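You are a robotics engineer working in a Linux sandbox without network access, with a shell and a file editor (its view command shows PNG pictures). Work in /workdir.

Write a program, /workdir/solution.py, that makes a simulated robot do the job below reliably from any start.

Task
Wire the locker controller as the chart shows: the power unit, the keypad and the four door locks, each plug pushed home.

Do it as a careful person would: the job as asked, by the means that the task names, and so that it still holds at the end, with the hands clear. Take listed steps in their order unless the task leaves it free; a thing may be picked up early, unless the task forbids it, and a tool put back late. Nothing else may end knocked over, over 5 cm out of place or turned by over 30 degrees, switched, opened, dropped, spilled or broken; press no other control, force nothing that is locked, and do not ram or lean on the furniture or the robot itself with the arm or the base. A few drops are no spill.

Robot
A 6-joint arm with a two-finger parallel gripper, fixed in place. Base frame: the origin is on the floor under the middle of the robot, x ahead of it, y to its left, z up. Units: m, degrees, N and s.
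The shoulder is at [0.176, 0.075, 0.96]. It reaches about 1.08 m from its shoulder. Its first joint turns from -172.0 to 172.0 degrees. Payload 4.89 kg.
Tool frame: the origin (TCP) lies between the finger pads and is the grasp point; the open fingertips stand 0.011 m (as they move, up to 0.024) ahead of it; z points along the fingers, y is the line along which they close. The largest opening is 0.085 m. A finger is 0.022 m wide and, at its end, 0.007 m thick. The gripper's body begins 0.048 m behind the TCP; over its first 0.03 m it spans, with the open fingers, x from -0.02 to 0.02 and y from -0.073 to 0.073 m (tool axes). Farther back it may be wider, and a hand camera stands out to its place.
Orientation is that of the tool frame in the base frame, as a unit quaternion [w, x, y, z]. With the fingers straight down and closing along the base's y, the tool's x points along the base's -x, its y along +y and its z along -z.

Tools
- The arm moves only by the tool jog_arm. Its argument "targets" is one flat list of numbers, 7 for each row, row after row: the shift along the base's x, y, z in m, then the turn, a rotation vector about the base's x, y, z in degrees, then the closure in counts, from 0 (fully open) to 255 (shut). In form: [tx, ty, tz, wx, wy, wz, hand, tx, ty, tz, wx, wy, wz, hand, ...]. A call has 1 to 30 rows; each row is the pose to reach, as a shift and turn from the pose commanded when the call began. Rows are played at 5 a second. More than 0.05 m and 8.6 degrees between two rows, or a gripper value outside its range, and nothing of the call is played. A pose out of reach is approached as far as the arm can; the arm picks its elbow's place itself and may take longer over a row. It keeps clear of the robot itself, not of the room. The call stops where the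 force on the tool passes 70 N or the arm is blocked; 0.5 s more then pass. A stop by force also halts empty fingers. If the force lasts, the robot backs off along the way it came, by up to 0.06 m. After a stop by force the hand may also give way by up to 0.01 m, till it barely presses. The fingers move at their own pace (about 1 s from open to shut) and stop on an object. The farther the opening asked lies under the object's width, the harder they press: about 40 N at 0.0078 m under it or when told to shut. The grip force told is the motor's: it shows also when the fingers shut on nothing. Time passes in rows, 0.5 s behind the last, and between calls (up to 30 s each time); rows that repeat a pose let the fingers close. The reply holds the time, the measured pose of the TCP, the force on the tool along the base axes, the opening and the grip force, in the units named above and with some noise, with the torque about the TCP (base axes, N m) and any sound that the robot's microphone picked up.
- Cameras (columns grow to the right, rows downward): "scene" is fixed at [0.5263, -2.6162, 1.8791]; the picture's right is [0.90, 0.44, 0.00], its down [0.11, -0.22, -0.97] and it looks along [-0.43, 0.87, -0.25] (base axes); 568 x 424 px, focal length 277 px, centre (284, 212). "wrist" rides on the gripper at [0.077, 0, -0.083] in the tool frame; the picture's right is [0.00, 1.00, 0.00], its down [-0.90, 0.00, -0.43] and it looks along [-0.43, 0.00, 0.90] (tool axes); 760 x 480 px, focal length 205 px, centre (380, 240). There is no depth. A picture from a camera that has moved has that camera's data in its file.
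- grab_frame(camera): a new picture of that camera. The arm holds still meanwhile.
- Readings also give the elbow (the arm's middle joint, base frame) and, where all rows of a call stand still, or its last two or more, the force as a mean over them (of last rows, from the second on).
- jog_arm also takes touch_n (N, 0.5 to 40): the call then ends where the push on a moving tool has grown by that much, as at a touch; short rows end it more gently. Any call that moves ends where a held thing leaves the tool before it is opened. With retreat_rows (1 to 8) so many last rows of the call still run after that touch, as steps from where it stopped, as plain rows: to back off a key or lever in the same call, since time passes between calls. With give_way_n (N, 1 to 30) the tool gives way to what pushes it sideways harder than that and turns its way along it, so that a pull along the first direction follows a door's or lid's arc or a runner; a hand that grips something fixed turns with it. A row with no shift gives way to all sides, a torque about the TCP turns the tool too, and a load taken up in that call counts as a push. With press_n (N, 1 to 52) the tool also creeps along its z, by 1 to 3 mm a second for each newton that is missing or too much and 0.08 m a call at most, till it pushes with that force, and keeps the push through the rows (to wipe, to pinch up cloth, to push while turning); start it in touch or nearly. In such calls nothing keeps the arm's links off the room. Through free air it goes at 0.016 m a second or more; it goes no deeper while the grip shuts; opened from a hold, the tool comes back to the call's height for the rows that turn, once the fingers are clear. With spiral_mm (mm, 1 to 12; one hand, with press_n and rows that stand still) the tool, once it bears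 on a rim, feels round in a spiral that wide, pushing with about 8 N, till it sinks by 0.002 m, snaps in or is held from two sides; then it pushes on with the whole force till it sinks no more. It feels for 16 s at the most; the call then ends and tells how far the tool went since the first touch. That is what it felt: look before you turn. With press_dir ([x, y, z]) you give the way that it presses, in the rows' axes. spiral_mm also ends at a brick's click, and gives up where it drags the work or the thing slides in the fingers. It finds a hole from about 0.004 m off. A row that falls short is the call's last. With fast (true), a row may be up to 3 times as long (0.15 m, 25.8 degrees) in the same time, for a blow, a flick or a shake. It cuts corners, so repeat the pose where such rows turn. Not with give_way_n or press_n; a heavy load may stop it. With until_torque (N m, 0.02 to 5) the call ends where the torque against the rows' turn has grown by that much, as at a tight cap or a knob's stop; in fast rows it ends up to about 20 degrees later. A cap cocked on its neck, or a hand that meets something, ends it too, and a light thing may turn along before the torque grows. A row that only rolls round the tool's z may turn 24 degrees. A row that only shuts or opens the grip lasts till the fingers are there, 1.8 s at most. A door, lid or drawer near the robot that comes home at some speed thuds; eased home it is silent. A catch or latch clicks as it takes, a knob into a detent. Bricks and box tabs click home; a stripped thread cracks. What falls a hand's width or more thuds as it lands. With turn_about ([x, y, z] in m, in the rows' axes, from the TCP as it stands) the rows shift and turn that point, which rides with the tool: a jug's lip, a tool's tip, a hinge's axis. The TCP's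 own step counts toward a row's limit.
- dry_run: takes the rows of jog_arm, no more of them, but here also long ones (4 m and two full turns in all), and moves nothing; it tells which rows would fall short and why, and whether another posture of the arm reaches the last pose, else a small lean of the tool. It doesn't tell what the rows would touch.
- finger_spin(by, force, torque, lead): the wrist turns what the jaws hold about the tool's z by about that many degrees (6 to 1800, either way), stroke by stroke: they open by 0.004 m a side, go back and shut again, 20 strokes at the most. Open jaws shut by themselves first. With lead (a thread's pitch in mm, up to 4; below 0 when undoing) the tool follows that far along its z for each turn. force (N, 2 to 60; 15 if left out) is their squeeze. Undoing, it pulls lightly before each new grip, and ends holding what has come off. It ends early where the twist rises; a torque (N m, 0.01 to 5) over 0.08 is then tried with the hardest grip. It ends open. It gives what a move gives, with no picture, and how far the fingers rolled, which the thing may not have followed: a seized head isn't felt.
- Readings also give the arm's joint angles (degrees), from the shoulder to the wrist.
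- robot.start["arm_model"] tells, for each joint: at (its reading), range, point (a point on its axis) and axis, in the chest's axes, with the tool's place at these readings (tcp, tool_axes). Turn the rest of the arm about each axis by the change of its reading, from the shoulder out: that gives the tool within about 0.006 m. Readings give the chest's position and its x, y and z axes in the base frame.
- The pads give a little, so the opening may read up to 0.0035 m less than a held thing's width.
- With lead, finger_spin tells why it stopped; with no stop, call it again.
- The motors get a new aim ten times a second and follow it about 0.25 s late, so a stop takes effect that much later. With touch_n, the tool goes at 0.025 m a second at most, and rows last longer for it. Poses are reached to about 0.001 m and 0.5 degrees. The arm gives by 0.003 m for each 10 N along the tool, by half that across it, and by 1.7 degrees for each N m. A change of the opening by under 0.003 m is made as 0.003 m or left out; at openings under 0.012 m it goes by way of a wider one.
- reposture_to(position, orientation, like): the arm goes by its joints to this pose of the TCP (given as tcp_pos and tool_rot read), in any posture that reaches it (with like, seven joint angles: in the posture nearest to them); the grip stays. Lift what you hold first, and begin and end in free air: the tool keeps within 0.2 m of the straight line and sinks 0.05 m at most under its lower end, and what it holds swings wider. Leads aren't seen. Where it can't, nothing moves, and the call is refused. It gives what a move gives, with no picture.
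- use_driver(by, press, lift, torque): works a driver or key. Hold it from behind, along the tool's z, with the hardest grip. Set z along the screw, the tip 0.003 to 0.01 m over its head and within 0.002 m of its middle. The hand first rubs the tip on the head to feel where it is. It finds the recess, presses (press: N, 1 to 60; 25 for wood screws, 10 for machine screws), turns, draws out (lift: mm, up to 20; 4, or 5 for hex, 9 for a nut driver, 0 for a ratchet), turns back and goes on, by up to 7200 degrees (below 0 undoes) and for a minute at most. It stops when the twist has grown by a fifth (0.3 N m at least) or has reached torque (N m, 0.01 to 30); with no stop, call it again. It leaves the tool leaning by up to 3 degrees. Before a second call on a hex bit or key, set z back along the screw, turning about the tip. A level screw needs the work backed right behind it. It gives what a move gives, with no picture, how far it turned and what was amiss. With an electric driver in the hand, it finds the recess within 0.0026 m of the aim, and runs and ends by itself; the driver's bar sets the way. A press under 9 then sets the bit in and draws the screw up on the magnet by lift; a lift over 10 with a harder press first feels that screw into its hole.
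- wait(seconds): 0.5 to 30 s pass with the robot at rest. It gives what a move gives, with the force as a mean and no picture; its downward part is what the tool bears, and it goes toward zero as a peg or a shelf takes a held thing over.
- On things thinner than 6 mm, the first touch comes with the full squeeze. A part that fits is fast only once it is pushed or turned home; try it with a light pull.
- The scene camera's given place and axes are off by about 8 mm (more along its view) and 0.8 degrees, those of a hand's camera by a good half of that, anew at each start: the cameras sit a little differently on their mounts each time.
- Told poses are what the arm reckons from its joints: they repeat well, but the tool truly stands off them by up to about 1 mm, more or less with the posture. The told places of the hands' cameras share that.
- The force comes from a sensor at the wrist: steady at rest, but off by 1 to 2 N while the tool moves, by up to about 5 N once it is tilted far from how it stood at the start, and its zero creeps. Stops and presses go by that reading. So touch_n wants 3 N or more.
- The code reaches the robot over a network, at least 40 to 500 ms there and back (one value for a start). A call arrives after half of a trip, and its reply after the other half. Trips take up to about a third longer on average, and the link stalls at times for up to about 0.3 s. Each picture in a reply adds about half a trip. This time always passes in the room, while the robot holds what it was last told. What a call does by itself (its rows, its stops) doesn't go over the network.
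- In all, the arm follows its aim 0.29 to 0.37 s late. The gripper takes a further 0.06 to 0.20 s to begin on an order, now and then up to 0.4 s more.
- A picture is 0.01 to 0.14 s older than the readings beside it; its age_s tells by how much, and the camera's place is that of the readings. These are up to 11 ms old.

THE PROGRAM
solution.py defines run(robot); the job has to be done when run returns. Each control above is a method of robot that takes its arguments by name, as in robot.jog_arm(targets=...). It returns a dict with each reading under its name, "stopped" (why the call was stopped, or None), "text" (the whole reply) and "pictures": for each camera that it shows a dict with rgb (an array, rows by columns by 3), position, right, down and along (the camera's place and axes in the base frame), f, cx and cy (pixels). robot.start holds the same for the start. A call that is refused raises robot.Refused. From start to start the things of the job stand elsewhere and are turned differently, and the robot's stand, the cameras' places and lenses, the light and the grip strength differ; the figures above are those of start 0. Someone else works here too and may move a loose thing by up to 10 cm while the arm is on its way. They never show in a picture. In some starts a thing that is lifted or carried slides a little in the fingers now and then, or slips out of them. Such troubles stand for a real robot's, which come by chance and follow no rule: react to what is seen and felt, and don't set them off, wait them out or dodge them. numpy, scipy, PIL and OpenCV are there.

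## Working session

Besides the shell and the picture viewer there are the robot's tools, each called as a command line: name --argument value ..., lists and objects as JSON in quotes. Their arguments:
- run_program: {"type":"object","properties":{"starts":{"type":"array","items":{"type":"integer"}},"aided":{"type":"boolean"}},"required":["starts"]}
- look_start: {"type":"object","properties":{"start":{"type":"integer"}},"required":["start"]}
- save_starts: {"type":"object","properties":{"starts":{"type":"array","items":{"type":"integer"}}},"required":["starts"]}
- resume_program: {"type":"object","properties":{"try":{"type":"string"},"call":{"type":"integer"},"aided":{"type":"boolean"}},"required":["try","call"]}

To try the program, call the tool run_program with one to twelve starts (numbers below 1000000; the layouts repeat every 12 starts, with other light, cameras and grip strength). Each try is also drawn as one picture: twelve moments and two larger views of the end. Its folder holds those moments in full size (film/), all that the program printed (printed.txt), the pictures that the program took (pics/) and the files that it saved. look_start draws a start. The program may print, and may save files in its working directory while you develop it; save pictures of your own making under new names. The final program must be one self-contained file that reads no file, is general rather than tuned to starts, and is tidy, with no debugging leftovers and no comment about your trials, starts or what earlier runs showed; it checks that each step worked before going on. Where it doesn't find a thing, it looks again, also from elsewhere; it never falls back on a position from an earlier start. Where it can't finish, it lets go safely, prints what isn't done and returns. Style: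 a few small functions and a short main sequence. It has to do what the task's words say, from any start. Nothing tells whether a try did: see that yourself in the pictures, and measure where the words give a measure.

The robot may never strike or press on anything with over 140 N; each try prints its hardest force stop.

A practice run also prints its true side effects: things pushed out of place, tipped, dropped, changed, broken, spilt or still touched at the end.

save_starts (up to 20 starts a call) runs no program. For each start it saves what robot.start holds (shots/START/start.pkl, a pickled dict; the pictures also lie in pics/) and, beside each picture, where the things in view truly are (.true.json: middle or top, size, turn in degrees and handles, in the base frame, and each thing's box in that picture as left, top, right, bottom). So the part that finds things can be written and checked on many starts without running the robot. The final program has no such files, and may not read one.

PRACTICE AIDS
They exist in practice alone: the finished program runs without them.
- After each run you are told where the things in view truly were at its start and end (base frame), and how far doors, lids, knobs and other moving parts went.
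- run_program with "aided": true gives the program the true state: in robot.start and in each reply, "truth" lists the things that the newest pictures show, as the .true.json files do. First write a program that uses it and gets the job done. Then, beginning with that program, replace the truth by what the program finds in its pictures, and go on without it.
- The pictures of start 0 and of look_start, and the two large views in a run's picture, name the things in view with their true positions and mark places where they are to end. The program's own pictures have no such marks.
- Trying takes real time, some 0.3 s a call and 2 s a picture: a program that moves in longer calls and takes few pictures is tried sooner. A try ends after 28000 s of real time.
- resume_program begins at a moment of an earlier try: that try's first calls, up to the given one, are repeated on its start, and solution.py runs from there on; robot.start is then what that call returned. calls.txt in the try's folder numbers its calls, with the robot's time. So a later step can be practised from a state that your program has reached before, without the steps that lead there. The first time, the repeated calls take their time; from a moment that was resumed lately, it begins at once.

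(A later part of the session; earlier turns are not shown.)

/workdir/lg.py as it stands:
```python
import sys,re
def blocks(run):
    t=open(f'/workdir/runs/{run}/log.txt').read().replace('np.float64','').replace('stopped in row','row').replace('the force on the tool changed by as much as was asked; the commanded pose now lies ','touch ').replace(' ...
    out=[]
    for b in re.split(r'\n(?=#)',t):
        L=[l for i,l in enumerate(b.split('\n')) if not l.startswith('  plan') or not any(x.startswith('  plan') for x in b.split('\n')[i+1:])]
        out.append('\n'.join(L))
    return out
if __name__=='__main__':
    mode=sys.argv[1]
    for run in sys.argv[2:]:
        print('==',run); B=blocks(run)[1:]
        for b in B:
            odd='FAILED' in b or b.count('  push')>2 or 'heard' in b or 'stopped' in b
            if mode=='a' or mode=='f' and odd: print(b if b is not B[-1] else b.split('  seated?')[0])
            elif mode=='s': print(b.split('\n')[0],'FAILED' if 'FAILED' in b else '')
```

```bash
cd /workdir && cat part3.py
```

```text
# ---------------------------------------------------------------- arm

SHUT, NARROW, AJAR, OPEN = 255, 216, 182, 130
FULL_STRETCH = 0.814
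WRIST_RANGE = 170
CARRY_HEIGHT = 0.06
MOST_FAILURES = 40


class Arm:
    """The robot, moved and read in the bench frame."""

    def __init__(self, robot):
        self.robot, self.reading = robot, robot.start
        self.bench, self.mount, self.closure = np.eye(4), np.zeros(6), SHUT
        self.sounds = ""

    def tool(self):
        matrix = pose(self.reading["tcp_pos"])
        matrix[:3, :3] = Rotation.from_quat(np.roll(self.reading["tool_rot"], -1)).as_matrix()
        return inv(self.bench) @ matrix

    def force(self):  # DEV
        return np.array(self.reading["contact_force"]) @ self.bench[:3, :3]  # DEV

    def holds(self):
        return self.closure == SHUT and self.reading["opening"] > 0.013

    def look(self):
        picture = self.robot.grab_frame(camera="wrist")["pictures"]["wrist"]
        return tinted(view_of(picture).moved(inv(self.bench), twist(self.mount)))

    def posture(self, tool):
        """At this tool pose: the span from shoulder to wrist (m) and the last joint's angle."""
        tool = self.bench @ tool
        wrist = tool[:3, 3] - 0.2421 * tool[:3, 2] - (0.06, 0, 0.96)
        turn = np.arctan2(wrist[1], wrist[0]) - np.arcsin(0.134 / max(norm(wrist[:2]), 0.134))
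        side = np.array([-np.sin(turn), np.cos(turn), 0])
        link = np.cross(tool[:3, 2], side)
        link /= norm(link)
        return norm(wrist - 0.134 * side - 0.1 * link), heading((tool[:3, 1] @ side, tool[:3, 1] @ link))

    def in_reach(self, tool):
        """The pose, drawn toward the robot and turned off the wrist's stop as far as needed."""
        inward = (inv(self.bench)[:3, 3] - tool[:3, 3]) * (1, 1, 0)
        while self.posture(tool)[0] > FULL_STRETCH:
            tool = pose(0.0005 * inward / norm(inward)) @ tool
        angle = self.posture(tool)[1]
        return turned(tool, tool[:3, 3], angle - np.clip(angle, -WRIST_RANGE, WRIST_RANGE))

    def play(self, poses, **options):
        """Runs through tool poses in one call. True if nothing stopped it."""
        start = self.bench @ self.tool()
        rows = []
        for goal in self.bench @ np.array(poses):
            turn = Rotation.from_matrix(goal[:3, :3] @ start[:3, :3].T).as_rotvec(degrees=True)
            rows += [*(goal[:3, 3] - start[:3, 3]), *turn, self.closure]
        self.reading = self.robot.jog_arm(targets=[float(value) for value in rows], **options)
        self.sounds += self.reading["text"].partition("heard:")[2].partition("\n")[0]
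        if self.reading["stopped"] and not (options.get("touch_n", 0) > 20 and "as much as was asked" in self.reading["stopped"]): log("   stopped:", self.reading["stopped"][:100], self.force().round(1), options, "call", self.robot.n)  # DEV
        return not self.reading["stopped"]

    def path(self, goal, step):
        """Poses on the straight way to goal, turning the way that the wrist allows."""
        start, goal = self.tool(), self.in_reach(goal)
        first, last = (Rotation.from_matrix((end @ hand((0, 0, 0)))[:3, :3]).as_euler("ZYX", degrees=True)
                       for end in (start, goal))
        turn = last - first
        turn[0] += 360 * round((self.posture(start)[1] - self.posture(goal)[1] - turn[0]) / 360)
        shift = goal[:3, 3] - start[:3, 3]
        count = int(max(norm(shift) / step, abs(turn).sum() / 8)) + 1
        return [self.in_reach(pose(start[:3, 3] + part * shift, *(first + part * turn)) @ hand((0, 0, 0)))
                for part in np.arange(1, count + 1) / count]

    def move(self, goal, step=0.04, **options):
        """Goes to a pose, in several calls if it is far. True if nothing stopped it."""
        for _ in range(6):
            path = self.path(goal, step)
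            if not self.play(path[:18] + path[:18][-1:] * 2, **options):
                return False
            if len(path) <= 18:
                return True
        return False

    def settle(self, goal, **options):
        """Moves, then takes out what is left of the error."""
        for _ in range(3):
            if not self.move(goal, **options):
                return False
            if norm(self.tool()[:3, 3] - goal[:3, 3]) < 0.0005:
                break
        return True

    def shift(self, vector, **options):
        return self.move(pose(vector) @ self.tool(), **options)

    def grip(self, closure):
        """Sets the fingers and returns their opening."""
        self.closure = closure
        self.play([self.tool()] * 4)
        return self.reading["opening"]


def vantage(target, yaw, lean, away):
    """The hand pose that shows target this far away from the camera, clear of the fingers."""
    return hand(target, yaw, lean) @ pose((0.3 * away - 0.076, 0, 0.083 - 0.954 * away))


# ---------------------------------------------------------------- looking round

class Stuck(Exception):
    """The job can't go on."""


def find_bench(arm):
    for bearing, height in ((0, 1.15), (45, 1.15), (10, 1.05), (-45, 1.15), (-25, 1.05), (30, 1.05)):
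        arm.move(pose(yaw=bearing) @ hand((0.55, 0, height), 0, 20))
        bench = find_controller(arm.look())
        if bench is not None:
            arm.move(bench @ hand((-0.05, 0, 0.26), 0, 20))
            bench = find_controller(arm.look())
        if bench is not None:
            return bench
    raise Stuck("the controller was not found")


def measure_sockets(arm):
    """Sets the bench frame and the camera's mount, and returns each socket's place."""
    sockets = np.array([(0, y, SOCKET_HEIGHT) for y, _ in SOCKETS.values()])
    views = []
    arm.move(hand((-0.05, 0, 0.2), 0, 20))
    for away in (0.17, 0.15, 0.19):
        for y, yaw, lean in ((0, 0, 20), (0.04, -40, 35), (0, 0, 52), (-0.04, 40, 35), (0.2, 35, 35), (0.35, 35, 40),
                             (0.33, -15, 35), (0.2, -20, 40), (-0.2, 15, 40), (-0.2, -35, 35), (-0.32, -15, 45),
                             (-0.38, -45, 45)):
            arm.move(vantage((0, y, SOCKET_HEIGHT), yaw, lean, away))
            views.append(arm.look().moved(after=inv(twist(arm.mount))))
        for reach in (0.015, 0.008, 0.003):
            sockets, arm.mount, support = adjust(views, sockets, arm.mount, reach)
        log("support", support, "mount", (arm.mount * 1000).round(1))  # DEV
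        if support.min() >= 2:
            frame = row_frame(sockets)
            arm.bench = arm.bench @ frame
            log("sockets", (apply(inv(frame), sockets) * 1000).round(1).tolist(), "bench", arm.bench[:3, 3].round(4), heading(arm.bench[:, 0]))  # DEV
            return {name: np.array([0, y, SOCKET_HEIGHT]) for name, y in zip(SOCKETS, apply(inv(frame), sockets)[:, 1])}
    raise Stuck("not all sockets were found")


def study_chart(arm):
    """The controller socket of each lock. Two readings have to agree."""
    readings = []
    for position in ((0.1, -0.1, 0.28), (0.1, -0.06, 0.26), (0.06, -0.12, 0.27), (0.04, 0, 0.3), (0.08, -0.18, 0.3)):
        arm.move(hand(position, 0, 55))
        letters = read_chart(arm.look())
        log("chart", letters)  # DEV
        if letters and letters in readings:
            return {f"lock {number}": letter for number, letter in enumerate(letters, 1)}
        readings.append(letters)
    raise Stuck("the chart could not be read")


def distance(plug, other):
    return norm(plug.pose[:3, 3] - other.pose[:3, 3])


def distinct(plugs):
    """The plugs, best first, each only once."""
    kept = []
    for plug in sorted(plugs, key=lambda plug: -plug.score):
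        if all(plug.colour != other.colour or distance(plug, other) > 0.022 for other in kept):
            kept.append(plug)
    return kept


def scan(arm, wanted):
    """The loose plugs of each colour, from left to right. wanted tells how many there should be."""
    plugs, wide = [], (0.5, 0.16, -0.16, -0.5)
    for x, stations in ((-0.16, (0.32, 0, -0.32)), (-0.24, wide), (-0.08, wide)):
        missing = [colour for colour in wanted if sum(plug.colour == colour for plug in plugs) < wanted[colour]]
        for y in stations[::1 if arm.tool()[1, 3] > 0 else -1] if missing else ():
            arm.move(vantage((x + 0.09, y, 0), 0, 0, 0.32))
            view = arm.look()
            for colour in missing:
                plugs = distinct(plugs + find_plugs(view, colour, (x, y), 0.24))
    best = {colour: [plug for plug in plugs if plug.colour == colour][:count] for colour, count in wanted.items()}
    return {colour: sorted(found, key=lambda plug: -plug.pose[1, 3]) for colour, found in best.items()}


def gap_at(arm, colour, socket):
    """The gap between a socket's face and the plug in it, or None if it is empty."""
    arm.move(vantage(seat(socket)[:3, 3], 0, 0, 0.17))
    view = arm.look()
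    plug = max((fit_plug([view], colour, seat(socket, gap), (0.004, 0.002, 0, 0, 0, 0.05), (1.6, 0.8), pin=False)
                for gap in (0, 0.005, 0.01)), key=lambda plug: plug.score)
    log("  seated?", show_rel(inv(seat(socket)) @ plug.pose), round(plug.score, 2), round(on_top(view, plug.pose, view.shares[colour]), 2), "truth", true_rel(arm, Plug(colour, seat(socket), 1)))  # DEV
    there = plug.score > 0.25 and on_top(view, plug.pose, view.shares[colour]) > 0.5
    return -plug.pose[0, 3] - BODY[0] / 2 if there else None


# ---------------------------------------------------------------- handling

def hand_outline():
    """Points on the outside of the hand and its camera in the tool frame, with the fingers ajar."""
    profile = np.array([(0.011, 0.012, 0.0235), (0.011, 0.0195, 0.0235), (0.011, 0.02, -0.012),
                        (0.0135, 0.045, -0.025), (0.0135, 0.067, -0.07)])
    edge = np.vstack([np.linspace(start, end, 7) for start, end in zip(profile, profile[1:])])
    camera = box((0.036, 0.05, 0.036), (0.08, 0, -0.088))
    return np.vstack([edge * (x, y, 1) for x in (-1, 0, 1) for y in (-1, 1)] + [camera])


HAND_OUTLINE = hand_outline()


def clearance(tool, taken):
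    """How far the hand stays from the bench, the devices and the plugs in the taken sockets."""
    x, y, z = apply(tool, HAND_OUTLINE).T
    plugs = [np.max([TAIL - BODY[0] / 2 - x, abs(y - socket[1]) - 0.008, z - 0.04], axis=0) for socket in taken]
    return np.min([z + 0.0015, np.maximum(-x, z - DEVICE_HEIGHT), *plugs])


def hold(lean, roll=0.0):
    """The tool's pose in the frame of the plug that it holds. The fingertips pass over cords on the bench."""
    sine, cosine = np.sin(np.radians(lean)), np.cos(np.radians(lean))
    tips = 0.0045 + 0.0001 * abs(roll) - BODY[2] / 2
    return pose(roll=roll) @ hand((-0.002 - 0.0185 * sine, 0, tips + 0.0235 * cosine + 0.011 * sine), 0, lean)


def seat(socket, gap=0.0, slant=0.0):
    """A plug's pose with this gap between its body and the socket's face, slanted about the socket's mouth."""
    return pose(socket, slant, 0, slant) @ pose((-BODY[0] / 2 - gap, 0, 0))


def slant_for(arm, socket, grasp):
    """The least slant, within the socket's play, at which the arm can push a plug home. None if there is none."""
    return next((slant for slant in (0, 1, -1, 2, -2, 3, -3, 4, -4)
                 if arm.posture(seat(socket, -0.012, slant) @ grasp)[0] < FULL_STRETCH - 0.003), None)


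def plan_grasp(arm, plug, socket, taken):
    """The hand's lean and roll that best suit both taking the plug and pushing it home."""
    options = []
    for lean, roll in itertools.product((0, 5, 10, 16, 22, 28, 34, 40, 46), (0, 5, -5, 10, -10)):
        tool, stretch = plug.pose @ hold(lean, roll), arm.posture(seat(socket, -0.012) @ hold(lean))[0]
        trouble = max(0.003 - clearance(tool, taken), 0) + max(arm.posture(tool)[0] - 0.805, 0)
        strain = 20 if slant_for(arm, socket, hold(lean)) is None else 200 * max(stretch - 0.795, 0)
        options.append((1e4 * trouble + strain + 0.3 * abs(roll) + 0.02 * abs(lean - 10), lean, roll))
    log("  plan", np.round(min(options), 1))  # DEV
    return min(options)[1:]


def close_look(arm, plug, socket, taken):
    """The plug as it lies now, seen from the side and from above, and the picture from above. None if it is gone."""
    for _ in range(3):
        hover = pose((0, 0, 0.06)) @ plug.pose @ hold(*plan_grasp(arm, plug, socket, taken))
        across = plug.pose[:3, 1] * -np.sign(plug.pose[:3, 1] @ (plug.pose[:3, 3] - inv(arm.bench)[:3, 3]))
        views = []
        for offset in (0.07 * across + (0, 0, 0.025), (0, 0, 0)):
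            arm.move(pose(offset) @ hover)
            views.append(arm.look())
        seen = [find_plugs(view, plug.colour, plug.pose[:2, 3], 0.13) for view in views]
        log("  look", *[[show(p) for p in ps] for ps in seen])  # DEV
        if not any(seen):
            return None
        before, plug = plug, min(seen[1] or seen[0], key=lambda other: distance(other, plug))
        if distance(before, plug) < 0.02 and before.pose[:3, 0] @ plug.pose[:3, 0] > 0.8:
            if any(distance(other, plug) < 0.006 for other in seen[0]):
                plug = resting(fit_plug(views, plug.colour, plug.pose, (0.005, 0.005, 0.003, 0, 0.05, 0.1), (1.6, 0.8)))
            log("  both", show(plug), show_rel(pose((0, 0, -0.0075)) @ plug.pose), round(on_top(views[1], plug.pose, foreign(views[1], plug.colour)), 2), "truth", true_rel(arm, plug))  # DEV
            return plug, views[1]
    return None


def let_go(arm, closure=AJAR):
    arm.grip(closure)
    arm.move(pose((0, 0, max(0.1 - arm.tool()[2, 3], 0.03))) @ arm.tool(), step=0.02)


def take(arm, tool, closure=AJAR):
    """Comes down gently, to the pose or onto a cord just above it, and shuts the fingers. Returns the width held."""
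    arm.closure, tool = closure, arm.in_reach(tool)
    arm.move(pose((0, 0, 0.05)) @ tool)
    if arm.move(pose((0, 0, 0.002)) @ tool, step=0.004, touch_n=8):
        arm.settle(tool, touch_n=15)
    log("  take", show_rel(inv(tool) @ arm.tool()))  # DEV
    return arm.grip(SHUT) if norm(arm.tool()[:3, 3] - tool[:3, 3]) < 0.005 else 0.0


def push(arm, grasp, socket, slant, force):
    """Pushes the held plug along its socket till the force has grown by this much. Returns the gap that is left."""
    ahead = seat(socket, 0, slant)[:3, 0]
    steps = np.arange(0.0015, max((seat(socket, -0.022) @ grasp - arm.tool())[0, 3], 0.002), 0.0015)[:30]
    arm.play([pose(step * ahead) @ arm.tool() for step in steps], touch_n=force)
    log("  push", show_rel(inv(seat(socket)) @ arm.tool() @ inv(grasp)), arm.force().round(1), arm.sounds * (force != 32), force)  # DEV
    return -(arm.tool() @ inv(grasp))[0, 3] - BODY[0] / 2


def push_in(arm, colour, grasp, socket, slant):
    """Pushes harder only once the pin has entered, and once more after the snap. Ends "home", "jammed" or "outside"."""
    arm.sounds = ""
    for force in (22, 40, 40):
        gap = push(arm, grasp, socket, slant, force)
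        if "snap" in arm.sounds:
            push(arm, grasp, socket, slant, max(force, 32))
            return "home"
        if gap > pin_of(colour)[0] - 0.002 or not arm.holds():
            return "outside"
    return "jammed"


def insert(arm, colour, grasp, socket):
    """Carries the held plug to its socket and pushes it home, trying round the mouth if it does not enter."""
    slant = slant_for(arm, socket, grasp)
    raised = pose((-0.01, 0, CARRY_HEIGHT - SOCKET_HEIGHT))
    if slant is None or not arm.move(raised @ seat(socket, 0.025, slant) @ grasp, touch_n=12):
        return False
    for y, z in ((0, 0), (0.0013, 0), (-0.0013, 0), (0, 0.002), (0, -0.002), (0.0026, 0), (-0.0026, 0)):
        aim = socket + (0, y, z + 0.0004)
        standoff = seat(aim, pin_of(colour)[0] + 0.009, slant) @ grasp
        if not (arm.holds() and arm.settle(standoff, touch_n=12)):
            break
        if y == z == 0: arm.look(); log("  standoff", slant, arm.reading["opening"], "truth", true_rel(arm, Plug(colour, arm.tool() @ inv(grasp), 1)), np.round(arm.posture(arm.tool()), 3))  # DEV
        outcome = push_in(arm, colour, grasp, aim, slant)
        if outcome == "home":
            return True
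        arm.move(standoff, step=0.005)
        if outcome == "jammed":
            break
    return False


def free_spot(view, plug):
    """A flat pose on the open bench near the plug, turned as the plug is."""
    wish = np.array([min(plug.pose[0, 3], -0.12), np.clip(plug.pose[1, 3], -0.33, 0.4), 0])
    points, room, _ = room_on_bench(view, plug.colour, wish)
    spot = points[np.argmax(np.minimum(room, 0.028) - 0.15 * norm(points - wish, axis=1))]
    return pose((*spot[:2], BODY[2] / 2), heading(plug.pose[:, 0]))


def put_down(arm, spot, grasp):
    """Lowers the held plug to a pose on the bench."""
    log("  put down at", show_rel(spot))  # DEV
    arm.move(pose((0, 0, 0.04)) @ spot @ grasp, touch_n=15)
    arm.move(spot @ grasp, step=0.004, touch_n=8)


def straighten(arm, anchor, side, grasp):
    """Gently draws the lead straight from the socket for its other end, so that its held plug settles flat."""
    log("  straighten", arm.reading["opening"])  # DEV
    way = pose(anchor - (0.04, 0, 0), 110 * side)
    if arm.move(way @ pose((0.28, 0, 0)) @ grasp, touch_n=10):
        arm.move(way @ pose((0.42, 0, 0)) @ grasp, step=0.002, touch_n=3.5)
    arm.move(pose((0, 0, 0.02 - (arm.tool() @ inv(grasp))[2, 3])) @ arm.tool() @ pose((0.005, 0, 0)), touch_n=8)


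def roll_over(arm, side):
    """Lifts a loose lead by its held plug and lays it down a quarter turn round. False if it snags."""
    log("  roll over", side)  # DEV
    way = pose((-0.14, 0, 0), 90 * side)
    for along, height, roll in ((-0.18, 0.37, 80), (0.07, 0.16, 80), (0.18, 0.06, 70)):
        if not arm.move(way @ pose((along, 0, height), roll=-side * roll) @ hold(10), touch_n=12):
            return False
    arm.grip(OPEN)
    arm.move(way @ pose((0.21, 0, 0.06)) @ hold(10))
    return True


def drag_out(arm, colour, place):
    """Pulls a plug that is hard to get at into the open, by a free stretch of its cord."""
    arm.move(vantage((np.clip(place[0], -0.14, -0.08), place[1], 0), 0, 0, 0.24))
    cord = free_cord(arm.look(), colour, place)
    log("  drag", colour, cord is not None and show_rel(cord), "call", arm.robot.n)  # DEV
    if cord is None:
        return
    away = (cord[:3, 3] - place) * (1, 1, 0)
    pull = 0.07 * away / norm(away) - (0.04, 0, 0)
    pull[0] = max(pull[0], -0.25 - cord[0, 3])
    tool = hand((*cord[:2, 3], 0.0252), heading(cord[:, 0]))
    if any(0.0005 < take(arm, tool, closure) < 0.007 for closure in (NARROW, AJAR)):
        log("  width", arm.reading["opening"], arm.force().round(1))  # DEV
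        arm.shift((0, 0, 0.012), touch_n=10)
        arm.shift(pull, step=0.008, touch_n=10)
    let_go(arm)


def lift(arm, plug, taken):
    """Draws the held plug back from under any cord on its pin, then raises it."""
    back = pose((0, 0, 0.004) - 0.018 * plug.pose[:3, 0] * (1, 1, 0)) @ arm.tool()
    if clearance(back, taken) > 0.003:
        arm.move(back, step=0.01, touch_n=10)
    return arm.shift((0, 0, CARRY_HEIGHT - plug.pose[2, 3]), touch_n=10) and arm.holds()


def pick_up(arm, plug, socket, taken, misses):
    """Lifts a plug and returns the grasp and a spot to put it back. Or else readies it for the next try."""
    arm.closure = AJAR
    arm.move(pose((0, 0, 0.12)) @ plug.pose @ hold(10))
    plug, view = close_look(arm, plug, socket, taken) or (plug, None)
    if view is None and misses % 3 != 2:
        return None
    lean, roll = plan_grasp(arm, plug, socket, taken)
    tool = plug.pose @ hold(lean, roll)
    blocked = clearance(tool, taken) < 0 or arm.posture(tool)[0] > FULL_STRETCH
    if blocked or misses % 3 == 2 or (misses % 3 == 0 and on_top(view, plug.pose, foreign(view, plug.colour)) > 0.1):
        drag_out(arm, plug.colour, plug.pose[:3, 3])
        return None
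    width = take(arm, tool)
    log("  width", width, arm.force().round(1))  # DEV
    grasp = pose((0, 0, arm.tool()[2, 3] - tool[2, 3])) @ hold(lean)  # The pads roll the plug square with themselves.
    gripped = 0.014 < width < 0.0185
    if gripped and lift(arm, plug, taken):
        log("  lifted", arm.reading["opening"])  # DEV
        return grasp, free_spot(view, plug)
    let_go(arm)
    if not gripped:
        drag_out(arm, plug.colour, plug.pose[:3, 3])
    return None


def stays_home(arm, colour, socket):
    """Whether a look shows the socket's plug home. One that stands out is first pushed again."""
    gap = gap_at(arm, colour, socket)
    if gap is not None and gap > 0.0008:
        grasp = hold(*plan_grasp(arm, Plug(colour, seat(socket, gap), 1), socket, []))
        if take(arm, seat(socket, gap) @ grasp) > 0.014:
            push(arm, grasp, socket, 0, 36)
        let_go(arm)
        gap = gap_at(arm, colour, socket)
    return gap is not None and gap < 0.003


# ---------------------------------------------------------------- the job

# By socket name: its place, its lead's colour, the socket at the lead's other end, and how the work on it stands.
Job = namedtuple("Job", "sockets leads partner seated failures misses")


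def share_out(chart, loose, sockets):
    """Each lead's two sockets. Locks get the coloured leads that lie nearest to them."""
    locks = list(chart.items())
    middles = [np.mean([plug.pose[1, 3] for plug in loose[colour]] or 0) for colour in COLOURED]
    distances = np.subtract.outer(middles, [np.mean([sockets[name][1] for name in pair]) for pair in locks])
    order = linear_sum_assignment(distances ** 2)[1]
    return {"black": ("power unit", "POWER"), "white": ("keypad", "KEYS"),
            **{colour: locks[k] for colour, k in zip(COLOURED, order)}}


def plan_job(arm, chart, sockets, seated):
    links = share_out(chart, scan(arm, dict.fromkeys(TINTS, 2)), sockets)
    leads = {name: colour for colour, names in links.items() for name in names}
    partner = {name: other for names in links.values() for name, other in (names, names[::-1])}
    return Job(sockets, leads, partner, seated, Counter(), Counter())


def plugs_for(arm, job):
    """Looks for the loose plugs and gives each its socket."""
    empty = [name for name in job.sockets if name not in job.seated]
    plugs = {}
    for colour, found in scan(arm, Counter(job.leads[name] for name in empty)).items():
        names = [name for name in empty if job.leads[name] == colour]
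        if len(found) == 1:
            names.sort(key=lambda name: abs(job.sockets[name][1] - found[0].pose[1, 3]))
        plugs.update(zip(names, found))
    return plugs


def best_first(job, plugs):
    """The socket to fill next, so that few plugs come to lie under cords and leads are finished in the task's order."""
    sockets, partner, failures = job.sockets, job.partner, job.failures

    def place(name, dragged):
        anchor = sockets[partner[name]][:2] - (0.08, 0)
        way = plugs[name].pose[:2, 3] - anchor
        return anchor + way * (min(0.3 / norm(way), 1) if dragged and partner[name] in plugs else 1)

    @functools.cache
    def harm(name, last, other, dragged):
        start, end = sockets[name][:2], sockets[partner[name]][:2]
        route = [start, start - (0.07, 0)]
        route += [(start + end) / 2 - (0.12, 0), end - (0.07, 0)] if last else [place(partner[name], True)]
        cord = np.vstack([np.linspace(a, b, 20) for a, b in zip(route, route[1:])])
        spot = place(other, dragged)
        risk = np.exp(-(norm(cord - spot, axis=1).min() / 0.035) ** 2) + 3 * np.exp(-(norm(start - spot) / 0.06) ** 2)
        rank = [{"black": 0, "white": 1}.get(plugs[which].colour, 2) for which in (name, other)]
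        return (risk * (other != partner[name]) + 2.5 * (last and rank[0] > rank[1])
                + 0.3 * (spot[0] - plugs[name].pose[0, 3]) + 6 * (failures[name] // 4 > failures[other] // 4))

    @functools.cache
    def plan(left):
        costs = {name: sum(harm(name, partner[name] not in left, other, partner[other] not in left)
                           for other in left - {name}) + plan(left - {name})[0] for name in left}
        return min(((cost, name) for name, cost in costs.items()), default=(0, None))

    return plan(frozenset(plugs))[1]


def deliver(arm, job, name, grasp, spot):
    """Plugs the held plug in, or else lays it down again so that it comes to lie flat."""
    socket, other = job.sockets[name], job.sockets[job.partner[name]]
    side = np.sign(socket[1] - other[1])
    on_its_side = arm.reading["opening"] < (BODY[1] + BODY[2]) / 2
    home = insert(arm, job.leads[name], grasp, socket)
    if not home and arm.holds():
        arm.shift((0, 0, max(CARRY_HEIGHT - (arm.tool() @ inv(grasp))[2, 3], 0)), touch_n=15)
        if not on_its_side and job.failures[name] % 2 == 0:
            put_down(arm, spot, grasp)
        elif not (on_its_side and job.partner[name] not in job.seated and roll_over(arm, side)):
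            straighten(arm, other, side, grasp)
    let_go(arm, AJAR if home else OPEN)
    return home


def fill(arm, job, name, plug):
    """One go at a socket. True if its plug is then seen to be home."""
    colour, socket = job.leads[name], job.sockets[name]
    if plug is None:
        home = stays_home(arm, colour, socket)
        if not home:
            drag_out(arm, colour, socket)
        return home
    held = pick_up(arm, plug, socket, [job.sockets[taken] for taken in job.seated], job.misses[name])
    job.misses[name] = 0 if held else job.misses[name] + 1
    return held is not None and deliver(arm, job, name, *held) and stays_home(arm, colour, socket)


def wire(arm, job):
    """Fills the sockets one by one, and looks at them all again at the end."""
    while len(job.seated) < len(job.sockets) and sum(job.failures.values()) < MOST_FAILURES:
        plugs = plugs_for(arm, job)
        name = best_first(job, plugs) or min(job.sockets.keys() - job.seated, key=lambda name: job.failures[name])
        log("#", name, name in plugs and show(plugs[name]), "call", arm.robot.n, "of", len(plugs))  # DEV
        if fill(arm, job, name, plugs.get(name)):
            job.seated.add(name)
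        else:
            job.failures[name] += 1
            log("  FAILED")  # DEV
        if len(job.seated) == len(job.sockets):
            lost = [name for name, socket in job.sockets.items() if not stays_home(arm, job.leads[name], socket)]
            if lost: log("  LOST", lost)  # DEV
            job.seated.difference_update(lost)
            job.failures.update(lost)


def withdraw(arm):
    """Sets down whatever is still held and takes the hand clear."""
    if arm.holds():
        arm.shift((0, 0, -CARRY_HEIGHT), step=0.004, touch_n=8)
    let_go(arm)


def run(robot):
    robot = Recorder(robot)  # DEV
    arm, seated = Arm(robot), set()
    try:
        arm.bench = find_bench(arm)
        chart = study_chart(arm)
        sockets = measure_sockets(arm)
        robot.note(bench=arm.bench, mount=arm.mount, sockets=sockets)  # DEV
        wire(arm, plan_job(arm, chart, sockets, seated))
    except (Stuck, robot.Refused) as trouble:
        print("Stopped:", trouble)
    finally:  # DEV
        robot.save()  # DEV
    withdraw(arm)
    missing = [name for name in SOCKETS if name not in seated]
    print(f"Not done: no plug is home in {', '.join(missing)}." if missing else "All twelve plugs are home.")
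```

```bash
cd /workdir && cat x8.py; ls runs | tail -20; for s in 200 201 207 209; do python3 lg.py s 045_start$s; done
```

```text
def overview(arm):
    arm.move(vantage((-0.06, 0, 0), 0, 0, 0.30))
    arm.look()

real_wire = wire
def wire(arm, job):
    """Practice only: first lays two leads on their sides."""
    for name in ("keypad", "power unit"):
        log("# upset", name, "False")
        held = pick_up(arm, plugs_for(arm, job)[name], job.sockets[name], [], 1)
        if held:
            log("  ok", roll_over(arm, np.sign(job.sockets[name][1])), arm.reading["stopped"], show_rel(arm.tool()))
            let_go(arm, OPEN)
        overview(arm)
    real_wire(arm, job)
    overview(arm)
036_start73105
036_start73106
036_start73107
036_start73108
036_start73109
036_start73110
036_start73111
037_start207
037_start73100
038_start207
039_start207
040_start73107
041_start73107
042_start73107
043_start73107
044_start73107
045_start200
045_start201
045_start207
045_start209
== 045_start200
# upset keypad False 
# upset power unit False 
# POWER black(-96,-184,-87d s0.79) call 116 of 12 FAILED
# POWER black(-96,-184,-87d s0.83) call 133 of 12 FAILED
# POWER black(-96,-184,-87d s0.86) call 150 of 12 FAILED
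# POWER black(-96,-184,-87d s0.86) call 163 of 12 FAILED
# KEYS white(-103,183,87d s0.95) call 180 of 12 FAILED
# KEYS white(-103,183,88d s0.96) call 203 of 12 FAILED
# KEYS white(-103,183,87d s0.98) call 226 of 12 FAILED
# KEYS white(-103,183,87d s0.96) call 245 of 12 FAILED
# keypad white(-119,-182,-109d s1.08) call 268 of 12 FAILED
# keypad white(-119,-182,-109d s1.10) call 285 of 12 FAILED
# keypad white(-119,-182,-109d s1.09) call 308 of 12 FAILED
# keypad white(-119,-182,-109d s1.06) call 327 of 12 FAILED
# lock 2 red(-81,384,93d s1.00) call 344 of 12 
# A blue(-165,33,75d s1.10) call 370 of 11 
# power unit black(-130,182,116d s0.69) call 398 of 10 FAILED
# power unit black(-145,118,103d s0.60) call 425 of 10 FAILED
# power unit black(-176,53,86d s0.75) call 452 of 10 FAILED
# power unit black(-222,35,99d s0.58) call 474 of 10 FAILED
# D red(-51,-75,-42d s1.07) call 501 of 10 
# lock 1 yellow(-184,524,88d s1.00) call 528 of 9 
# B yellow(-191,97,-60d s0.89) call 556 of 8 
# C green(-239,20,100d s0.98) call 583 of 7 
# lock 4 green(-168,-299,-81d s1.04) call 611 of 6 
# lock 3 blue(-186,-226,-138d s1.01) call 641 of 5 
# KEYS white(-104,104,63d s0.91) call 669 of 4 FAILED
# KEYS white(-121,119,81d s1.10) call 693 of 4 FAILED
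# KEYS white(-86,49,77d s0.51) call 718 of 4 FAILED
# power unit black(-81,2,107d s0.50) call 741 of 4 FAILED
# power unit black(-82,2,107d s0.49) call 757 of 4 FAILED
# power unit black(-80,3,108d s0.51) call 790 of 4 FAILED
# power unit black(-64,-1,96d s0.67) call 821 of 4 
# POWER black(-81,47,-69d s0.44) call 849 of 3 FAILED
# KEYS white(-107,16,63d s0.71) call 888 of 3 FAILED
# POWER black(-94,78,-87d s0.66) call 909 of 3 FAILED
# POWER black(-73,127,-70d s0.73) call 932 of 3 
# keypad white(-146,-290,-96d s1.12) call 961 of 2 
# KEYS white(-146,-117,76d s1.02) call 991 of 1 FAILED
# KEYS white(-167,-192,69d s0.82) call 1013 of 1 FAILED
# KEYS white(-169,-73,87d s1.03) call 1075 of 1 FAILED
# KEYS white(-165,-67,100d s0.95) call 1128 of 1 FAILED
# KEYS white(-163,-66,102d s0.92) call 1186 of 1 FAILED
# KEYS white(-164,-66,101d s0.89) call 1247 of 1 FAILED
# KEYS white(-162,-66,101d s0.91) call 1305 of 1 FAILED
# KEYS white(-163,-65,101d s0.91) call 1368 of 1 FAILED
# KEYS white(-164,-66,103d s0.88) call 1429 of 1 FAILED
# KEYS white(-163,-66,102d s0.87) call 1484 of 1 FAILED
# KEYS white(-162,-65,102d s0.87) call 1537 of 1 FAILED
# KEYS white(-163,-65,101d s0.86) call 1597 of 1 FAILED
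# KEYS white(-163,-65,101d s0.89) call 1657 of 1 FAILED
# KEYS white(-163,-65,103d s0.87) call 1717 of 1 FAILED
# KEYS white(-163,-65,102d s0.87) call 1776 of 1 FAILED
== 045_start201
# upset keypad False 
# upset power unit False 
# lock 2 red(-36,365,75d s1.07) call 103 of 12 FAILED
# lock 2 red(-125,335,84d s0.95) call 159 of 12 FAILED
# power unit black(-165,221,42d s0.82) call 235 of 12 
# C green(-47,-93,71d s0.92) call 279 of 11 
# KEYS white(-127,204,79d s1.08) call 324 of 10 FAILED
# KEYS white(-144,212,7d s0.99) call 387 of 10 FAILED
# POWER black(-106,66,-94d s0.86) call 449 of 10 
# KEYS white(-227,162,162d s0.85) call 477 of 9 FAILED
# KEYS white(-219,93,-176d s0.99) call 535 of 9 
# keypad white(-8,-138,-102d s0.73) call 565 of 8 FAILED
# keypad white(-8,-138,-102d s0.73) call 587 of 8 FAILED
# keypad white(-8,-138,-102d s0.71) call 609 of 8 FAILED
# keypad white(-8,-138,-101d s0.74) call 643 of 8 FAILED
# B yellow(-135,120,-81d s0.97) call 665 of 8 
# D red(-118,-46,-55d s0.92) call 694 of 7 FAILED
# D red(-89,-34,-70d s0.96) call 749 of 7 FAILED
# lock 4 green(-125,-324,-85d s0.96) call 809 of 7 FAILED
# lock 4 green(-127,-250,-61d s0.95) call 834 of 7 
# lock 3 blue(-141,-342,-78d s1.10) call 862 of 6 
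# lock 2 red(-142,94,47d s0.99) call 891 of 5 
# D red(-165,-92,-149d s0.89) call 919 of 4 FAILED
# D red(-146,-122,-103d s0.82) call 971 of 4 FAILED
# lock 1 yellow(-198,305,100d s0.99) call 1043 of 4 
# A blue(-211,103,109d s1.08) call 1088 of 3 
# keypad white(-272,-736,-4d s0.28) call 1130 of 2 FAILED
# keypad white(-273,-735,-2d s0.28) call 1157 of 2 FAILED
# keypad white(-272,-736,-3d s0.28) call 1198 of 2 FAILED
# keypad white(-271,-735,-3d s0.28) call 1226 of 2 FAILED
# D red(-138,-117,-99d s0.83) call 1254 of 2 FAILED
# D red(-145,-120,-99d s0.81) call 1323 of 2 FAILED
# D red(-144,-125,-97d s0.84) call 1378 of 2 FAILED
# D red(-149,-121,-101d s0.79) call 1449 of 2 FAILED
# keypad white(-7,-129,-74d s0.71) call 1521 of 2 FAILED
# keypad white(-6,-131,-72d s0.59) call 1544 of 2 FAILED
# keypad white(-8,-118,96d s0.29) call 1555 of 2 FAILED
# keypad white(-6,-132,-72d s0.58) call 1567 of 2 FAILED
# D red(-147,-115,-96d s0.87) call 1606 of 2 FAILED
# D red(-145,-121,-96d s0.86) call 1682 of 2 FAILED
# D red(-147,-124,-98d s0.77) call 1739 of 2 FAILED
# D red(-149,-125,-100d s0.78) call 1796 of 2 FAILED
# keypad white(-6,-132,-74d s0.57) call 1852 of 2 FAILED
# keypad white(-6,-127,106d s0.59) call 1863 of 2 FAILED
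# keypad white(-6,-132,-73d s0.58) call 1880 of 2 FAILED
# keypad white(-6,-131,-74d s0.60) call 1902 of 2 FAILED
# D red(-140,-119,-90d s0.96) call 1913 of 2 FAILED
# D red(-148,-122,-98d s0.81) call 1973 of 2 FAILED
# D red(-149,-121,-98d s0.80) call 2031 of 2 FAILED
# D red(-157,-118,-104d s0.78) call 2085 of 2 FAILED
# keypad white(-6,-127,108d s0.55) call 2142 of 2 FAILED
# keypad white(-6,-131,-74d s0.58) call 2159 of 2 FAILED
== 045_start207
# upset keypad False 
# upset power unit False 
# power unit black(-130,178,116d s0.94) call 100 of 12 
# KEYS white(-172,191,89d s1.01) call 130 of 11 FAILED
# KEYS white(-119,160,49d s1.05) call 185 of 11 
# POWER black(-142,93,-86d s0.89) call 211 of 10 
# keypad white(-141,-172,-58d s1.05) call 239 of 9 FAILED
# lock 1 yellow(-132,480,76d s0.93) call 304 of 9 
# lock 2 red(-139,397,80d s1.09) call 332 of 8 
# lock 3 green(-154,-448,-99d s0.89) call 358 of 7 
# keypad white(-168,-385,-63d s0.84) call 386 of 6 FAILED
# keypad white(-161,-425,-95d s0.76) call 443 of 6 FAILED
# keypad white(-157,-425,-95d s0.95) call 479 of 6 FAILED
# A green(-58,8,37d s0.88) call 541 of 6 
# D red(-203,-3,-81d s1.14) call 568 of 5 
# C blue(-200,-108,92d s0.97) call 596 of 4 
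# lock 4 blue(-219,-299,-104d s1.13) call 624 of 3 
# B yellow(-230,11,-154d s0.99) call 653 of 2 
# keypad white(-157,-426,-93d s0.81) call 683 of 1 FAILED
# keypad white(-158,-426,-93d s0.82) call 746 of 1 FAILED
# keypad white(-157,-427,-92d s0.90) call 806 of 1 FAILED
# keypad white(-158,-426,-92d s0.83) call 856 of 1 FAILED
# keypad white(-159,-425,-92d s0.84) call 916 of 1 FAILED
# keypad white(-157,-425,-90d s0.86) call 972 of 1 FAILED
# keypad white(-158,-427,-93d s0.96) call 1033 of 1 FAILED
# keypad white(-156,-426,-91d s0.90) call 1087 of 1 FAILED
# keypad white(-156,-426,-91d s0.83) call 1146 of 1 FAILED
# keypad white(-157,-426,-91d s0.90) call 1205 of 1 FAILED
# keypad white(-158,-427,-91d s0.95) call 1264 of 1 FAILED
# keypad white(-157,-427,-92d s0.92) call 1323 of 1 FAILED
# keypad white(-160,-423,-90d s0.84) call 1381 of 1 FAILED
# keypad white(-158,-427,-91d s0.92) call 1436 of 1 FAILED
# keypad white(-158,-428,-92d s0.91) call 1497 of 1 FAILED
# keypad white(-157,-427,-92d s0.94) call 1556 of 1 FAILED
# keypad white(-157,-426,-90d s0.87) call 1610 of 1 FAILED
# keypad white(-157,-427,-90d s0.96) call 1666 of 1 FAILED
# keypad white(-156,-428,-91d s0.94) call 1721 of 1 FAILED
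# keypad white(-157,-428,-92d s0.93) call 1780 of 1 FAILED
# keypad white(-157,-427,-91d s0.95) call 1837 of 1 FAILED
# keypad white(-156,-426,-91d s0.87) call 1889 of 1 FAILED
# keypad white(-157,-428,-91d s0.96) call 1945 of 1 FAILED
# keypad white(-157,-427,-91d s0.93) call 2007 of 1 FAILED
# keypad white(-157,-428,-93d s0.95) call 2064 of 1 FAILED
# keypad white(-158,-428,-92d s0.94) call 2121 of 1 FAILED
# keypad white(-157,-428,-91d s0.95) call 2180 of 1 FAILED
# keypad white(-159,-427,-92d s0.95) call 2237 of 1 FAILED
# keypad white(-157,-427,-91d s0.95) call 2295 of 1 FAILED
# keypad white(-157,-427,-92d s0.93) call 2354 of 1 FAILED
# keypad white(-156,-427,-93d s0.93) call 2416 of 1 FAILED
# keypad white(-157,-427,-91d s0.89) call 2474 of 1 FAILED
# keypad white(-159,-427,-92d s0.90) call 2536 of 1 FAILED
# keypad white(-158,-426,-91d s0.89) call 2594 of 1 FAILED
# keypad white(-158,-427,-91d s0.93) call 2649 of 1 FAILED
== 045_start209
# upset keypad False 
# upset power unit False 
# power unit black(-105,163,113d s0.66) call 99 of 12 
# KEYS white(-116,200,79d s1.13) call 130 of 11 
# POWER black(-149,81,-101d s0.90) call 156 of 10 
# keypad white(-127,-170,-112d s1.13) call 187 of 9 FAILED
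# C green(-105,-188,145d s0.94) call 244 of 9 
# keypad white(-168,-154,-72d s1.05) call 288 of 8 
# lock 4 green(-18,-284,-94d s0.79) call 332 of 7 FAILED
# lock 4 green(-18,-284,-95d s0.79) call 362 of 7 FAILED
# lock 4 green(-18,-284,-94d s0.81) call 392 of 7 FAILED
# lock 4 green(-18,-284,-94d s0.81) call 422 of 7 FAILED
# B red(-187,70,-88d s1.07) call 452 of 7 
# lock 1 red(-194,309,98d s1.09) call 498 of 6 
# A blue(-222,54,87d s1.03) call 541 of 5 
# lock 3 blue(-228,-213,-105d s0.90) call 587 of 4 
# lock 2 yellow(-249,411,88d s0.95) call 631 of 3 
# D yellow(-273,13,-91d s0.90) call 674 of 2 
# lock 4 green(-17,-284,-97d s0.81) call 721 of 1 FAILED
# lock 4 green(-17,-284,-96d s0.82) call 751 of 1 FAILED
# lock 4 green(-17,-284,-96d s0.80) call 781 of 1 FAILED
# lock 4 green(-17,-284,-97d s0.79) call 811 of 1 FAILED
# lock 4 green(-17,-284,-97d s0.82) call 841 of 1 FAILED
# lock 4 green(-17,-284,-97d s0.81) call 871 of 1 FAILED
# lock 4 green(-17,-284,-97d s0.80) call 901 of 1 FAILED
# lock 4 green(-17,-284,-97d s0.83) call 931 of 1 FAILED
# lock 4 green(-17,-284,-97d s0.84) call 961 of 1 FAILED
# lock 4 green(-17,-284,-97d s0.79) call 991 of 1 FAILED
# lock 4 green(-17,-284,-97d s0.80) call 1021 of 1 FAILED
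# lock 4 green(-17,-284,-97d s0.81) call 1051 of 1 FAILED
# lock 4 green(-17,-284,-97d s0.83) call 1081 of 1 FAILED
# lock 4 green(-17,-285,-97d s0.82) call 1111 of 1 FAILED
# lock 4 green(-17,-284,-97d s0.82) call 1141 of 1 FAILED
# lock 4 green(-17,-284,-97d s0.83) call 1171 of 1 FAILED
# lock 4 green(-17,-284,-97d s0.81) call 1201 of 1 FAILED
# lock 4 green(-17,-284,-97d s0.83) call 1231 of 1 FAILED
# lock 4 green(-17,-284,-97d s0.81) call 1261 of 1 FAILED
# lock 4 green(-17,-284,-96d s0.83) call 1291 of 1 FAILED
# lock 4 green(-17,-284,-96d s0.84) call 1321 of 1 FAILED
# lock 4 green(-17,-284,-97d s0.84) call 1351 of 1 FAILED
# lock 4 green(-17,-284,-96d s0.82) call 1381 of 1 FAILED
# lock 4 green(-17,-284,-97d s0.81) call 1411 of 1 FAILED
# lock 4 green(-17,-284,-97d s0.80) call 1441 of 1 FAILED
# lock 4 green(-17,-284,-97d s0.81) call 1471 of 1 FAILED
# lock 4 green(-17,-284,-97d s0.85) call 1501 of 1 FAILED
# lock 4 green(-17,-284,-96d s0.83) call 1531 of 1 FAILED
# lock 4 green(-17,-284,-97d s0.83) call 1561 of 1 FAILED
# lock 4 green(-17,-284,-97d s0.81) call 1591 of 1 FAILED
# lock 4 green(-17,-284,-97d s0.83) call 1621 of 1 FAILED
# lock 4 green(-17,-284,-97d s0.80) call 1651 of 1 FAILED
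# lock 4 green(-17,-284,-97d s0.82) call 1681 of 1 FAILED
# lock 4 green(-17,-284,-97d s0.80) call 1711 of 1 FAILED
# lock 4 green(-17,-284,-96d s0.85) call 1741 of 1 FAILED
```

```bash
cd /workdir && cat part2.py
```

```text
# ---------------------------------------------------------------- plugs

# Each lead's look against the bench top: log red/green, log blue/green, half the log brightness.
TINTS = {"black": (0.145, -0.09, -0.38), "white": (0.16, -0.16, 0.22), "red": (1.08, -0.21, -0.16),
         "yellow": (0.36, -1.27, -0.02), "green": (-0.51, -0.54, -0.18), "blue": (-0.21, 0.40, -0.09)}
COLOURED = ("red", "yellow", "green", "blue")
PINS = {"round": (0.009, 0.005, 0.005), "square": (0.012, 0.0113, 0.0078), "flat": (0.008, 0.011, 0.0045)}
BODY = np.array([0.028, 0.016, 0.015])
TAIL = -0.026

Plug = namedtuple("Plug", "colour pose score")


def pin_of(colour):
    return PINS[{"black": "round", "white": "flat"}.get(colour, "square")]


def box(size, middle=(0, 0, 0)):
    return np.array(list(itertools.product((-0.5, 0.5), repeat=3))) * size + middle


def ring(x, radius):
    return [(x, radius * np.cos(angle), radius * np.sin(angle)) for angle in np.arange(8) * np.pi / 4]


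RELIEF = ring(-BODY[0] / 2, 0.005) + ring(TAIL, 0.0023)
STUB = ring(TAIL, 0.0023) + ring(TAIL - 0.012, 0.0023)


def tinted(view):
    """The view with its colour shares, judged against the bench top around each pixel."""
    logs = np.log(cv2.GaussianBlur(view.rgb.astype(np.float32), (0, 0), 0.6) + 8)
    tints = logs @ np.float32([[1, 0, 1 / 6], [-1, -1, 1 / 6], [0, 1, 1 / 6]])
    coarse = cv2.resize(tints, None, fx=0.125, fy=0.125, interpolation=cv2.INTER_AREA)
    rays = view.rays(grid(np.arange(4, tints.shape[0], 8), np.arange(4, tints.shape[1], 8), 0)[..., 1::-1])
    hits = view.camera[:3, 3] + rays * view.camera[2, 3] / np.maximum(-rays[..., 2:], 1e-6)
    bench = (hits[..., 0] > -0.29) & (hits[..., 0] < -0.01) & (abs(hits[..., 1]) < 0.6)
    bench[30:] = False
    usual = np.median(coarse[bench] if bench.any() else coarse.reshape(-1, 3), axis=0)
    bare = (bench & (norm(coarse - usual, axis=-1) < 0.12)).astype(np.float32)[..., None]
    local = (ndimage.gaussian_filter(coarse * bare, (5, 5, 0)) + 0.02 * usual) / (
        ndimage.gaussian_filter(bare, (5, 5, 0)) + 0.02)
    tints -= cv2.resize(local, tints.shape[1::-1])
    return view._replace(shares={colour: share(tints, colour) for colour in TINTS})


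def share(tints, colour):
    """How much of a pixel has this colour, from 0 to 1. Black is told from shadow mainly by its hue."""
    weights = np.float32([1, 1, 0.5 if colour == "black" else 1])
    tints, axis = tints * weights, np.float32(TINTS[colour]) * weights
    along = tints @ axis / (axis @ axis)
    across = norm(tints - along[..., None] * axis, axis=-1) / norm(axis)
    return np.clip((along - 0.3) / 0.4, 0, 1) * np.clip(3.5 - 5 * across / np.maximum(along, 0.8), 0, 1)


def foreign(view, colour, among=TINTS):
    """How much of each pixel belongs to other leads."""
    return np.minimum(sum(view.shares[other] for other in among if other != colour), 1)


def cover(view, points, pixels, rim=0.0):
    """How much of each pixel a convex body covers, from 0 to 1. rim rounds it out, in m."""
    corners = view.project(points)
    corners = corners[cv2.convexHull(corners.astype(np.float32), returnPoints=False).ravel()]
    edges = np.roll(corners, -1, axis=0) - corners
    normals = edges[:, ::-1] * (1, -1) / (norm(edges, axis=1, keepdims=True) + 1e-9)
    outside = (np.tensordot(normals, pixels, (1, 2)) - (corners * normals).sum(1)[:, None, None]).max(0)
    scale = view.f / max((points[0] - view.camera[:3, 3]) @ view.camera[:3, 2], 0.01)
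    return 0.5 - 0.5 * np.tanh((outside - rim * scale) / 0.6)


def drawing(view, colour, plug_pose, pixels):
    """One layer for each part of a plug that has a shade of its own."""
    def part(points, rim=0.0):
        return cover(view, apply(plug_pose, points), pixels, rim)

    length, width, height = pin_of(colour)
    toward = np.sign(apply(inv(plug_pose), view.camera[:3, 3])[0])
    pin = [part(box((length, width, height), ((BODY[0] + length) / 2, 0, 0))),
           part(box((length - 0.001, width, 0), ((BODY[0] + length - 0.001) / 2, 0, height / 2)))]
    body = [part(box(BODY - 0.002), 0.0008), part(box((0, 0.015, 0.014), (toward * 0.0137, 0, 0))),
            part(box((0.0262, 0.0147, 0), (0, 0, 0.007)))]
    relief = [part(RELIEF)]
    near, far = (pin, relief) if toward > 0 else (relief, pin)
    return np.dstack([layer * (1 - body[0]) for layer in far] + [layer * (1 - near[0]) for layer in body] + near)


def detail(image, blur):
    """The image without its grain and its soft shadows."""
    image = image.astype(np.float64)
    return cv2.GaussianBlur(image, (0, 0), blur) - cv2.GaussianBlur(image, (0, 0), 2 * blur + 1.2)


def patch(view, colour, plug_pose, blur, half_width, pin=True):
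    """The pixels round a plug, which of them count, and their detail."""
    ahead = pin_of(colour)[0] if pin else -0.011
    region = apply(plug_pose, box((0.044 + ahead, 2 * half_width, 0.019), (ahead / 2, 0, 0)))
    corners, size = view.project(region), view.rgb.shape[1::-1]
    left, top = np.clip(corners.min(0) - 4, 0, np.subtract(size, 9)).astype(int)
    right, bottom = np.clip(corners.max(0) + 5, (left + 9, top + 9), size).astype(int)
    pixels = np.dstack(np.meshgrid(np.arange(left, right), np.arange(top, bottom))).astype(float)
    cord = cover(view, apply(plug_pose, ring(TAIL + 0.002, 0.004) + ring(TAIL - 0.02, 0.009)), pixels)
    metal = cover(view, apply(plug_pose, box((0.016, 0.014, 0.01), (0.021, 0, 0))), pixels)
    others = foreign(view, colour, COLOURED)[top:bottom, left:right]
    others += (colour != "white") * view.shares["white"][top:bottom, left:right] * (1 - metal)
    keep = (cover(view, region, pixels) > 0.5) & (cord < 0.5) & ~ndimage.binary_dilation(others > 0.5, iterations=3)
    return pixels, keep, detail(view.rgb[top:bottom, left:right], blur)[keep]


def fit_plug(views, colour, guess, spread, blurs=(0.8,), half_width=0.012, pin=True):
    """Fits a plug's drawing to pictures. spread: how far off the guess may be (x, y, z, roll, pitch, yaw)."""
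    spread = np.array(spread)
    free, change = np.flatnonzero(spread), np.zeros(6)

    def misfits(values):
        change[free] = values
        errors = []
        for view, (pixels, keep, seen) in zip(views, patches):
            drawn = detail(drawing(view, colour, guess @ twist(change), pixels), blur)[keep]
            shades = np.linalg.solve(drawn.T @ drawn + 0.01 * np.eye(6), drawn.T @ seen)
            errors.append((drawn @ shades - seen).ravel() / (seen.std() + 1e-6))
        return np.concatenate(errors + [1.5 * values / spread[free]])

    for blur in blurs:
        patches = [patch(view, colour, guess @ twist(change), blur, half_width, pin) for view in views]
        if min(len(seen) for _, _, seen in patches) < 60:
            return Plug(colour, guess, 0.0)
        fit = least_squares(misfits, change[free], x_scale=spread[free], loss="soft_l1", max_nfev=10, ftol=1e-3)
        errors = misfits(fit.x)[:-len(free)]
    return Plug(colour, guess @ twist(change), 1 - np.mean(errors ** 2))


def on_top(view, plug_pose, shares):
    """The mean of a colour's shares over a plug's top."""
    top = grid(np.arange(-0.011, 0.0111, 0.002), np.arange(-0.006, 0.0061, 0.002), 0.0065)
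    return view.sample(apply(plug_pose, top), shares).mean()


def outline_matches(view, colour, spot):
    """For each turn, the flat-lying plug near spot that best fills its colour's patch. Other leads may hide parts."""
    middle = np.array([*spot, BODY[2] / 2])
    scale = view.f / ((middle - view.camera[:3, 3]) @ view.camera[:3, 2])
    half, slack = int(0.048 * scale), int(0.018 * scale)
    span = np.arange(-half - slack, half + slack + 1)
    pixels = (view.project(middle) + np.dstack(np.meshgrid(span, span))).astype(np.float32)
    own, hidden = (cv2.remap(image, pixels, None, cv2.INTER_LINEAR)
                   for image in (view.shares[colour], foreign(view, colour)))
    for yaw in range(0, 360, 8):
        parts = [cover(view, apply(pose(middle, yaw), points), pixels[slack:-slack, slack:-slack])
                 for points in (box(BODY), RELIEF, STUB)]
        inside = np.max(parts, axis=0).astype(np.float32)
        rim = cv2.dilate(inside, None, iterations=max(round(0.004 * scale), 2)) - cv2.dilate(inside, None)
        scores = (cv2.matchTemplate(own - 0.6 * (1 - own) * (1 - hidden), inside / inside.sum(), cv2.TM_CCORR)
                  - cv2.matchTemplate(own, rim / rim.sum(), cv2.TM_CCORR))
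        _, score, _, peak = cv2.minMaxLoc(scores)
        ray = view.rays(view.project(middle) + peak - slack)
        yield Plug(colour, pose(view.camera[:3, 3] + ray * (middle[2] - view.camera[2, 3]) / ray[2], yaw), score)


def lying_plug(view, colour, spot):
    """The plug of this colour that lies on the bench at about this spot."""
    matches = sorted(outline_matches(view, colour, spot), key=lambda match: -match.score)
    reverse = next(match for match in matches if match.pose[:3, 0] @ matches[0].pose[:3, 0] < -0.8)
    plugs = []
    for match in (matches[0], reverse):
        plug = fit_plug([view], colour, match.pose, (0.004, 0.002, 0, 0, 0, 0.1), (1.6, 0.8))
        plugs.append(plug._replace(score=match.score * (0.5 + plug.score)))
    return max(plugs, key=lambda plug: plug.score)


def in_sight(view, points):
    """Whether points show in the picture, clear of the fingers."""
    column, row = np.moveaxis(view.project(points), -1, 0)
    return (column > 12) & (column < 748) & (row > 10) & (row < 236 + 0.4 * np.maximum(abs(column - 380) - 50, 0))


def find_plugs(view, colour, middle, radius):
    """The loose plugs of one colour within radius of middle."""
    step = 0.002
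    span = np.arange(-radius, radius, step)
    points = grid(middle[0] + span, middle[1] + span, 0.010)
    seen = view.sample(points, view.shares[colour]) * (in_sight(view, points) & (abs(points[..., 0] + 0.148) < 0.14))
    blobs = ndimage.gaussian_filter(seen, 0.005 / step) - ndimage.gaussian_filter(seen, 0.018 / step)
    peaks = np.argwhere((blobs == ndimage.maximum_filter(blobs, 11)) & (blobs > 0.26))
    peaks = sorted(peaks, key=lambda peak: -blobs[tuple(peak)])[:4]
    plugs = [lying_plug(view, colour, points[tuple(peak)][:2]) for peak in peaks]
    return [plug for plug in plugs if plug.score > 0.26 and plug.pose[0, 3] + 0.018 * abs(plug.pose[0, 0]) < 0]


def resting(plug):
    """The plug set flat on the bench, or on one edge of its body, unless it clearly lies higher."""
    pitch = -np.degrees(np.arcsin(plug.pose[2, 0]))
    if plug.pose[2, 3] > BODY[2] / 2 + 0.0025:
        return plug
    pitch = 0 if -4 < pitch < 1.5 else pitch
    height = BODY[2] / 2 + BODY[0] / 2 * abs(np.sin(np.radians(pitch)))
    return plug._replace(pose=pose((*plug.pose[:2, 3], height), heading(plug.pose[:, 0]), pitch))


def room_on_bench(view, colour, middle):
    """Points on the open bench round middle, how far each is from other leads, and whether it shows this lead."""
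    step = 0.002
    points = grid(np.arange(-0.26, -0.05, step), middle[1] + np.arange(-0.2, 0.2, step), 0.003)
    busy = (view.sample(points, foreign(view, colour)) > 0.5) | ~in_sight(view, points)
    room = step * ndimage.distance_transform_edt(np.pad(~busy, 1))[1:-1, 1:-1]
    return points.reshape(-1, 3), room.ravel(), view.sample(points, view.shares[colour]).ravel() > 0.7


def free_cord(view, colour, place):
    """A pose along the lead's cord, a little way from place and with room for the fingers, or None."""
    points, room, on_cord = room_on_bench(view, colour, place)
    away = norm(points - place, axis=1)
    merit = np.where(on_cord & (away > 0.045) & (room > 0.008), np.minimum(room, 0.024) - 0.1 * abs(away - 0.07), -1)
    stretch = points[on_cord & (norm(points - points[merit.argmax()], axis=1) < 0.012)]
    if merit.max() == -1 or len(stretch) < 8:
        return None
    along = np.linalg.svd(stretch - stretch.mean(0))[2][0]
    return pose(stretch.mean(0), heading(along if along[0] > 0 else -along))
```

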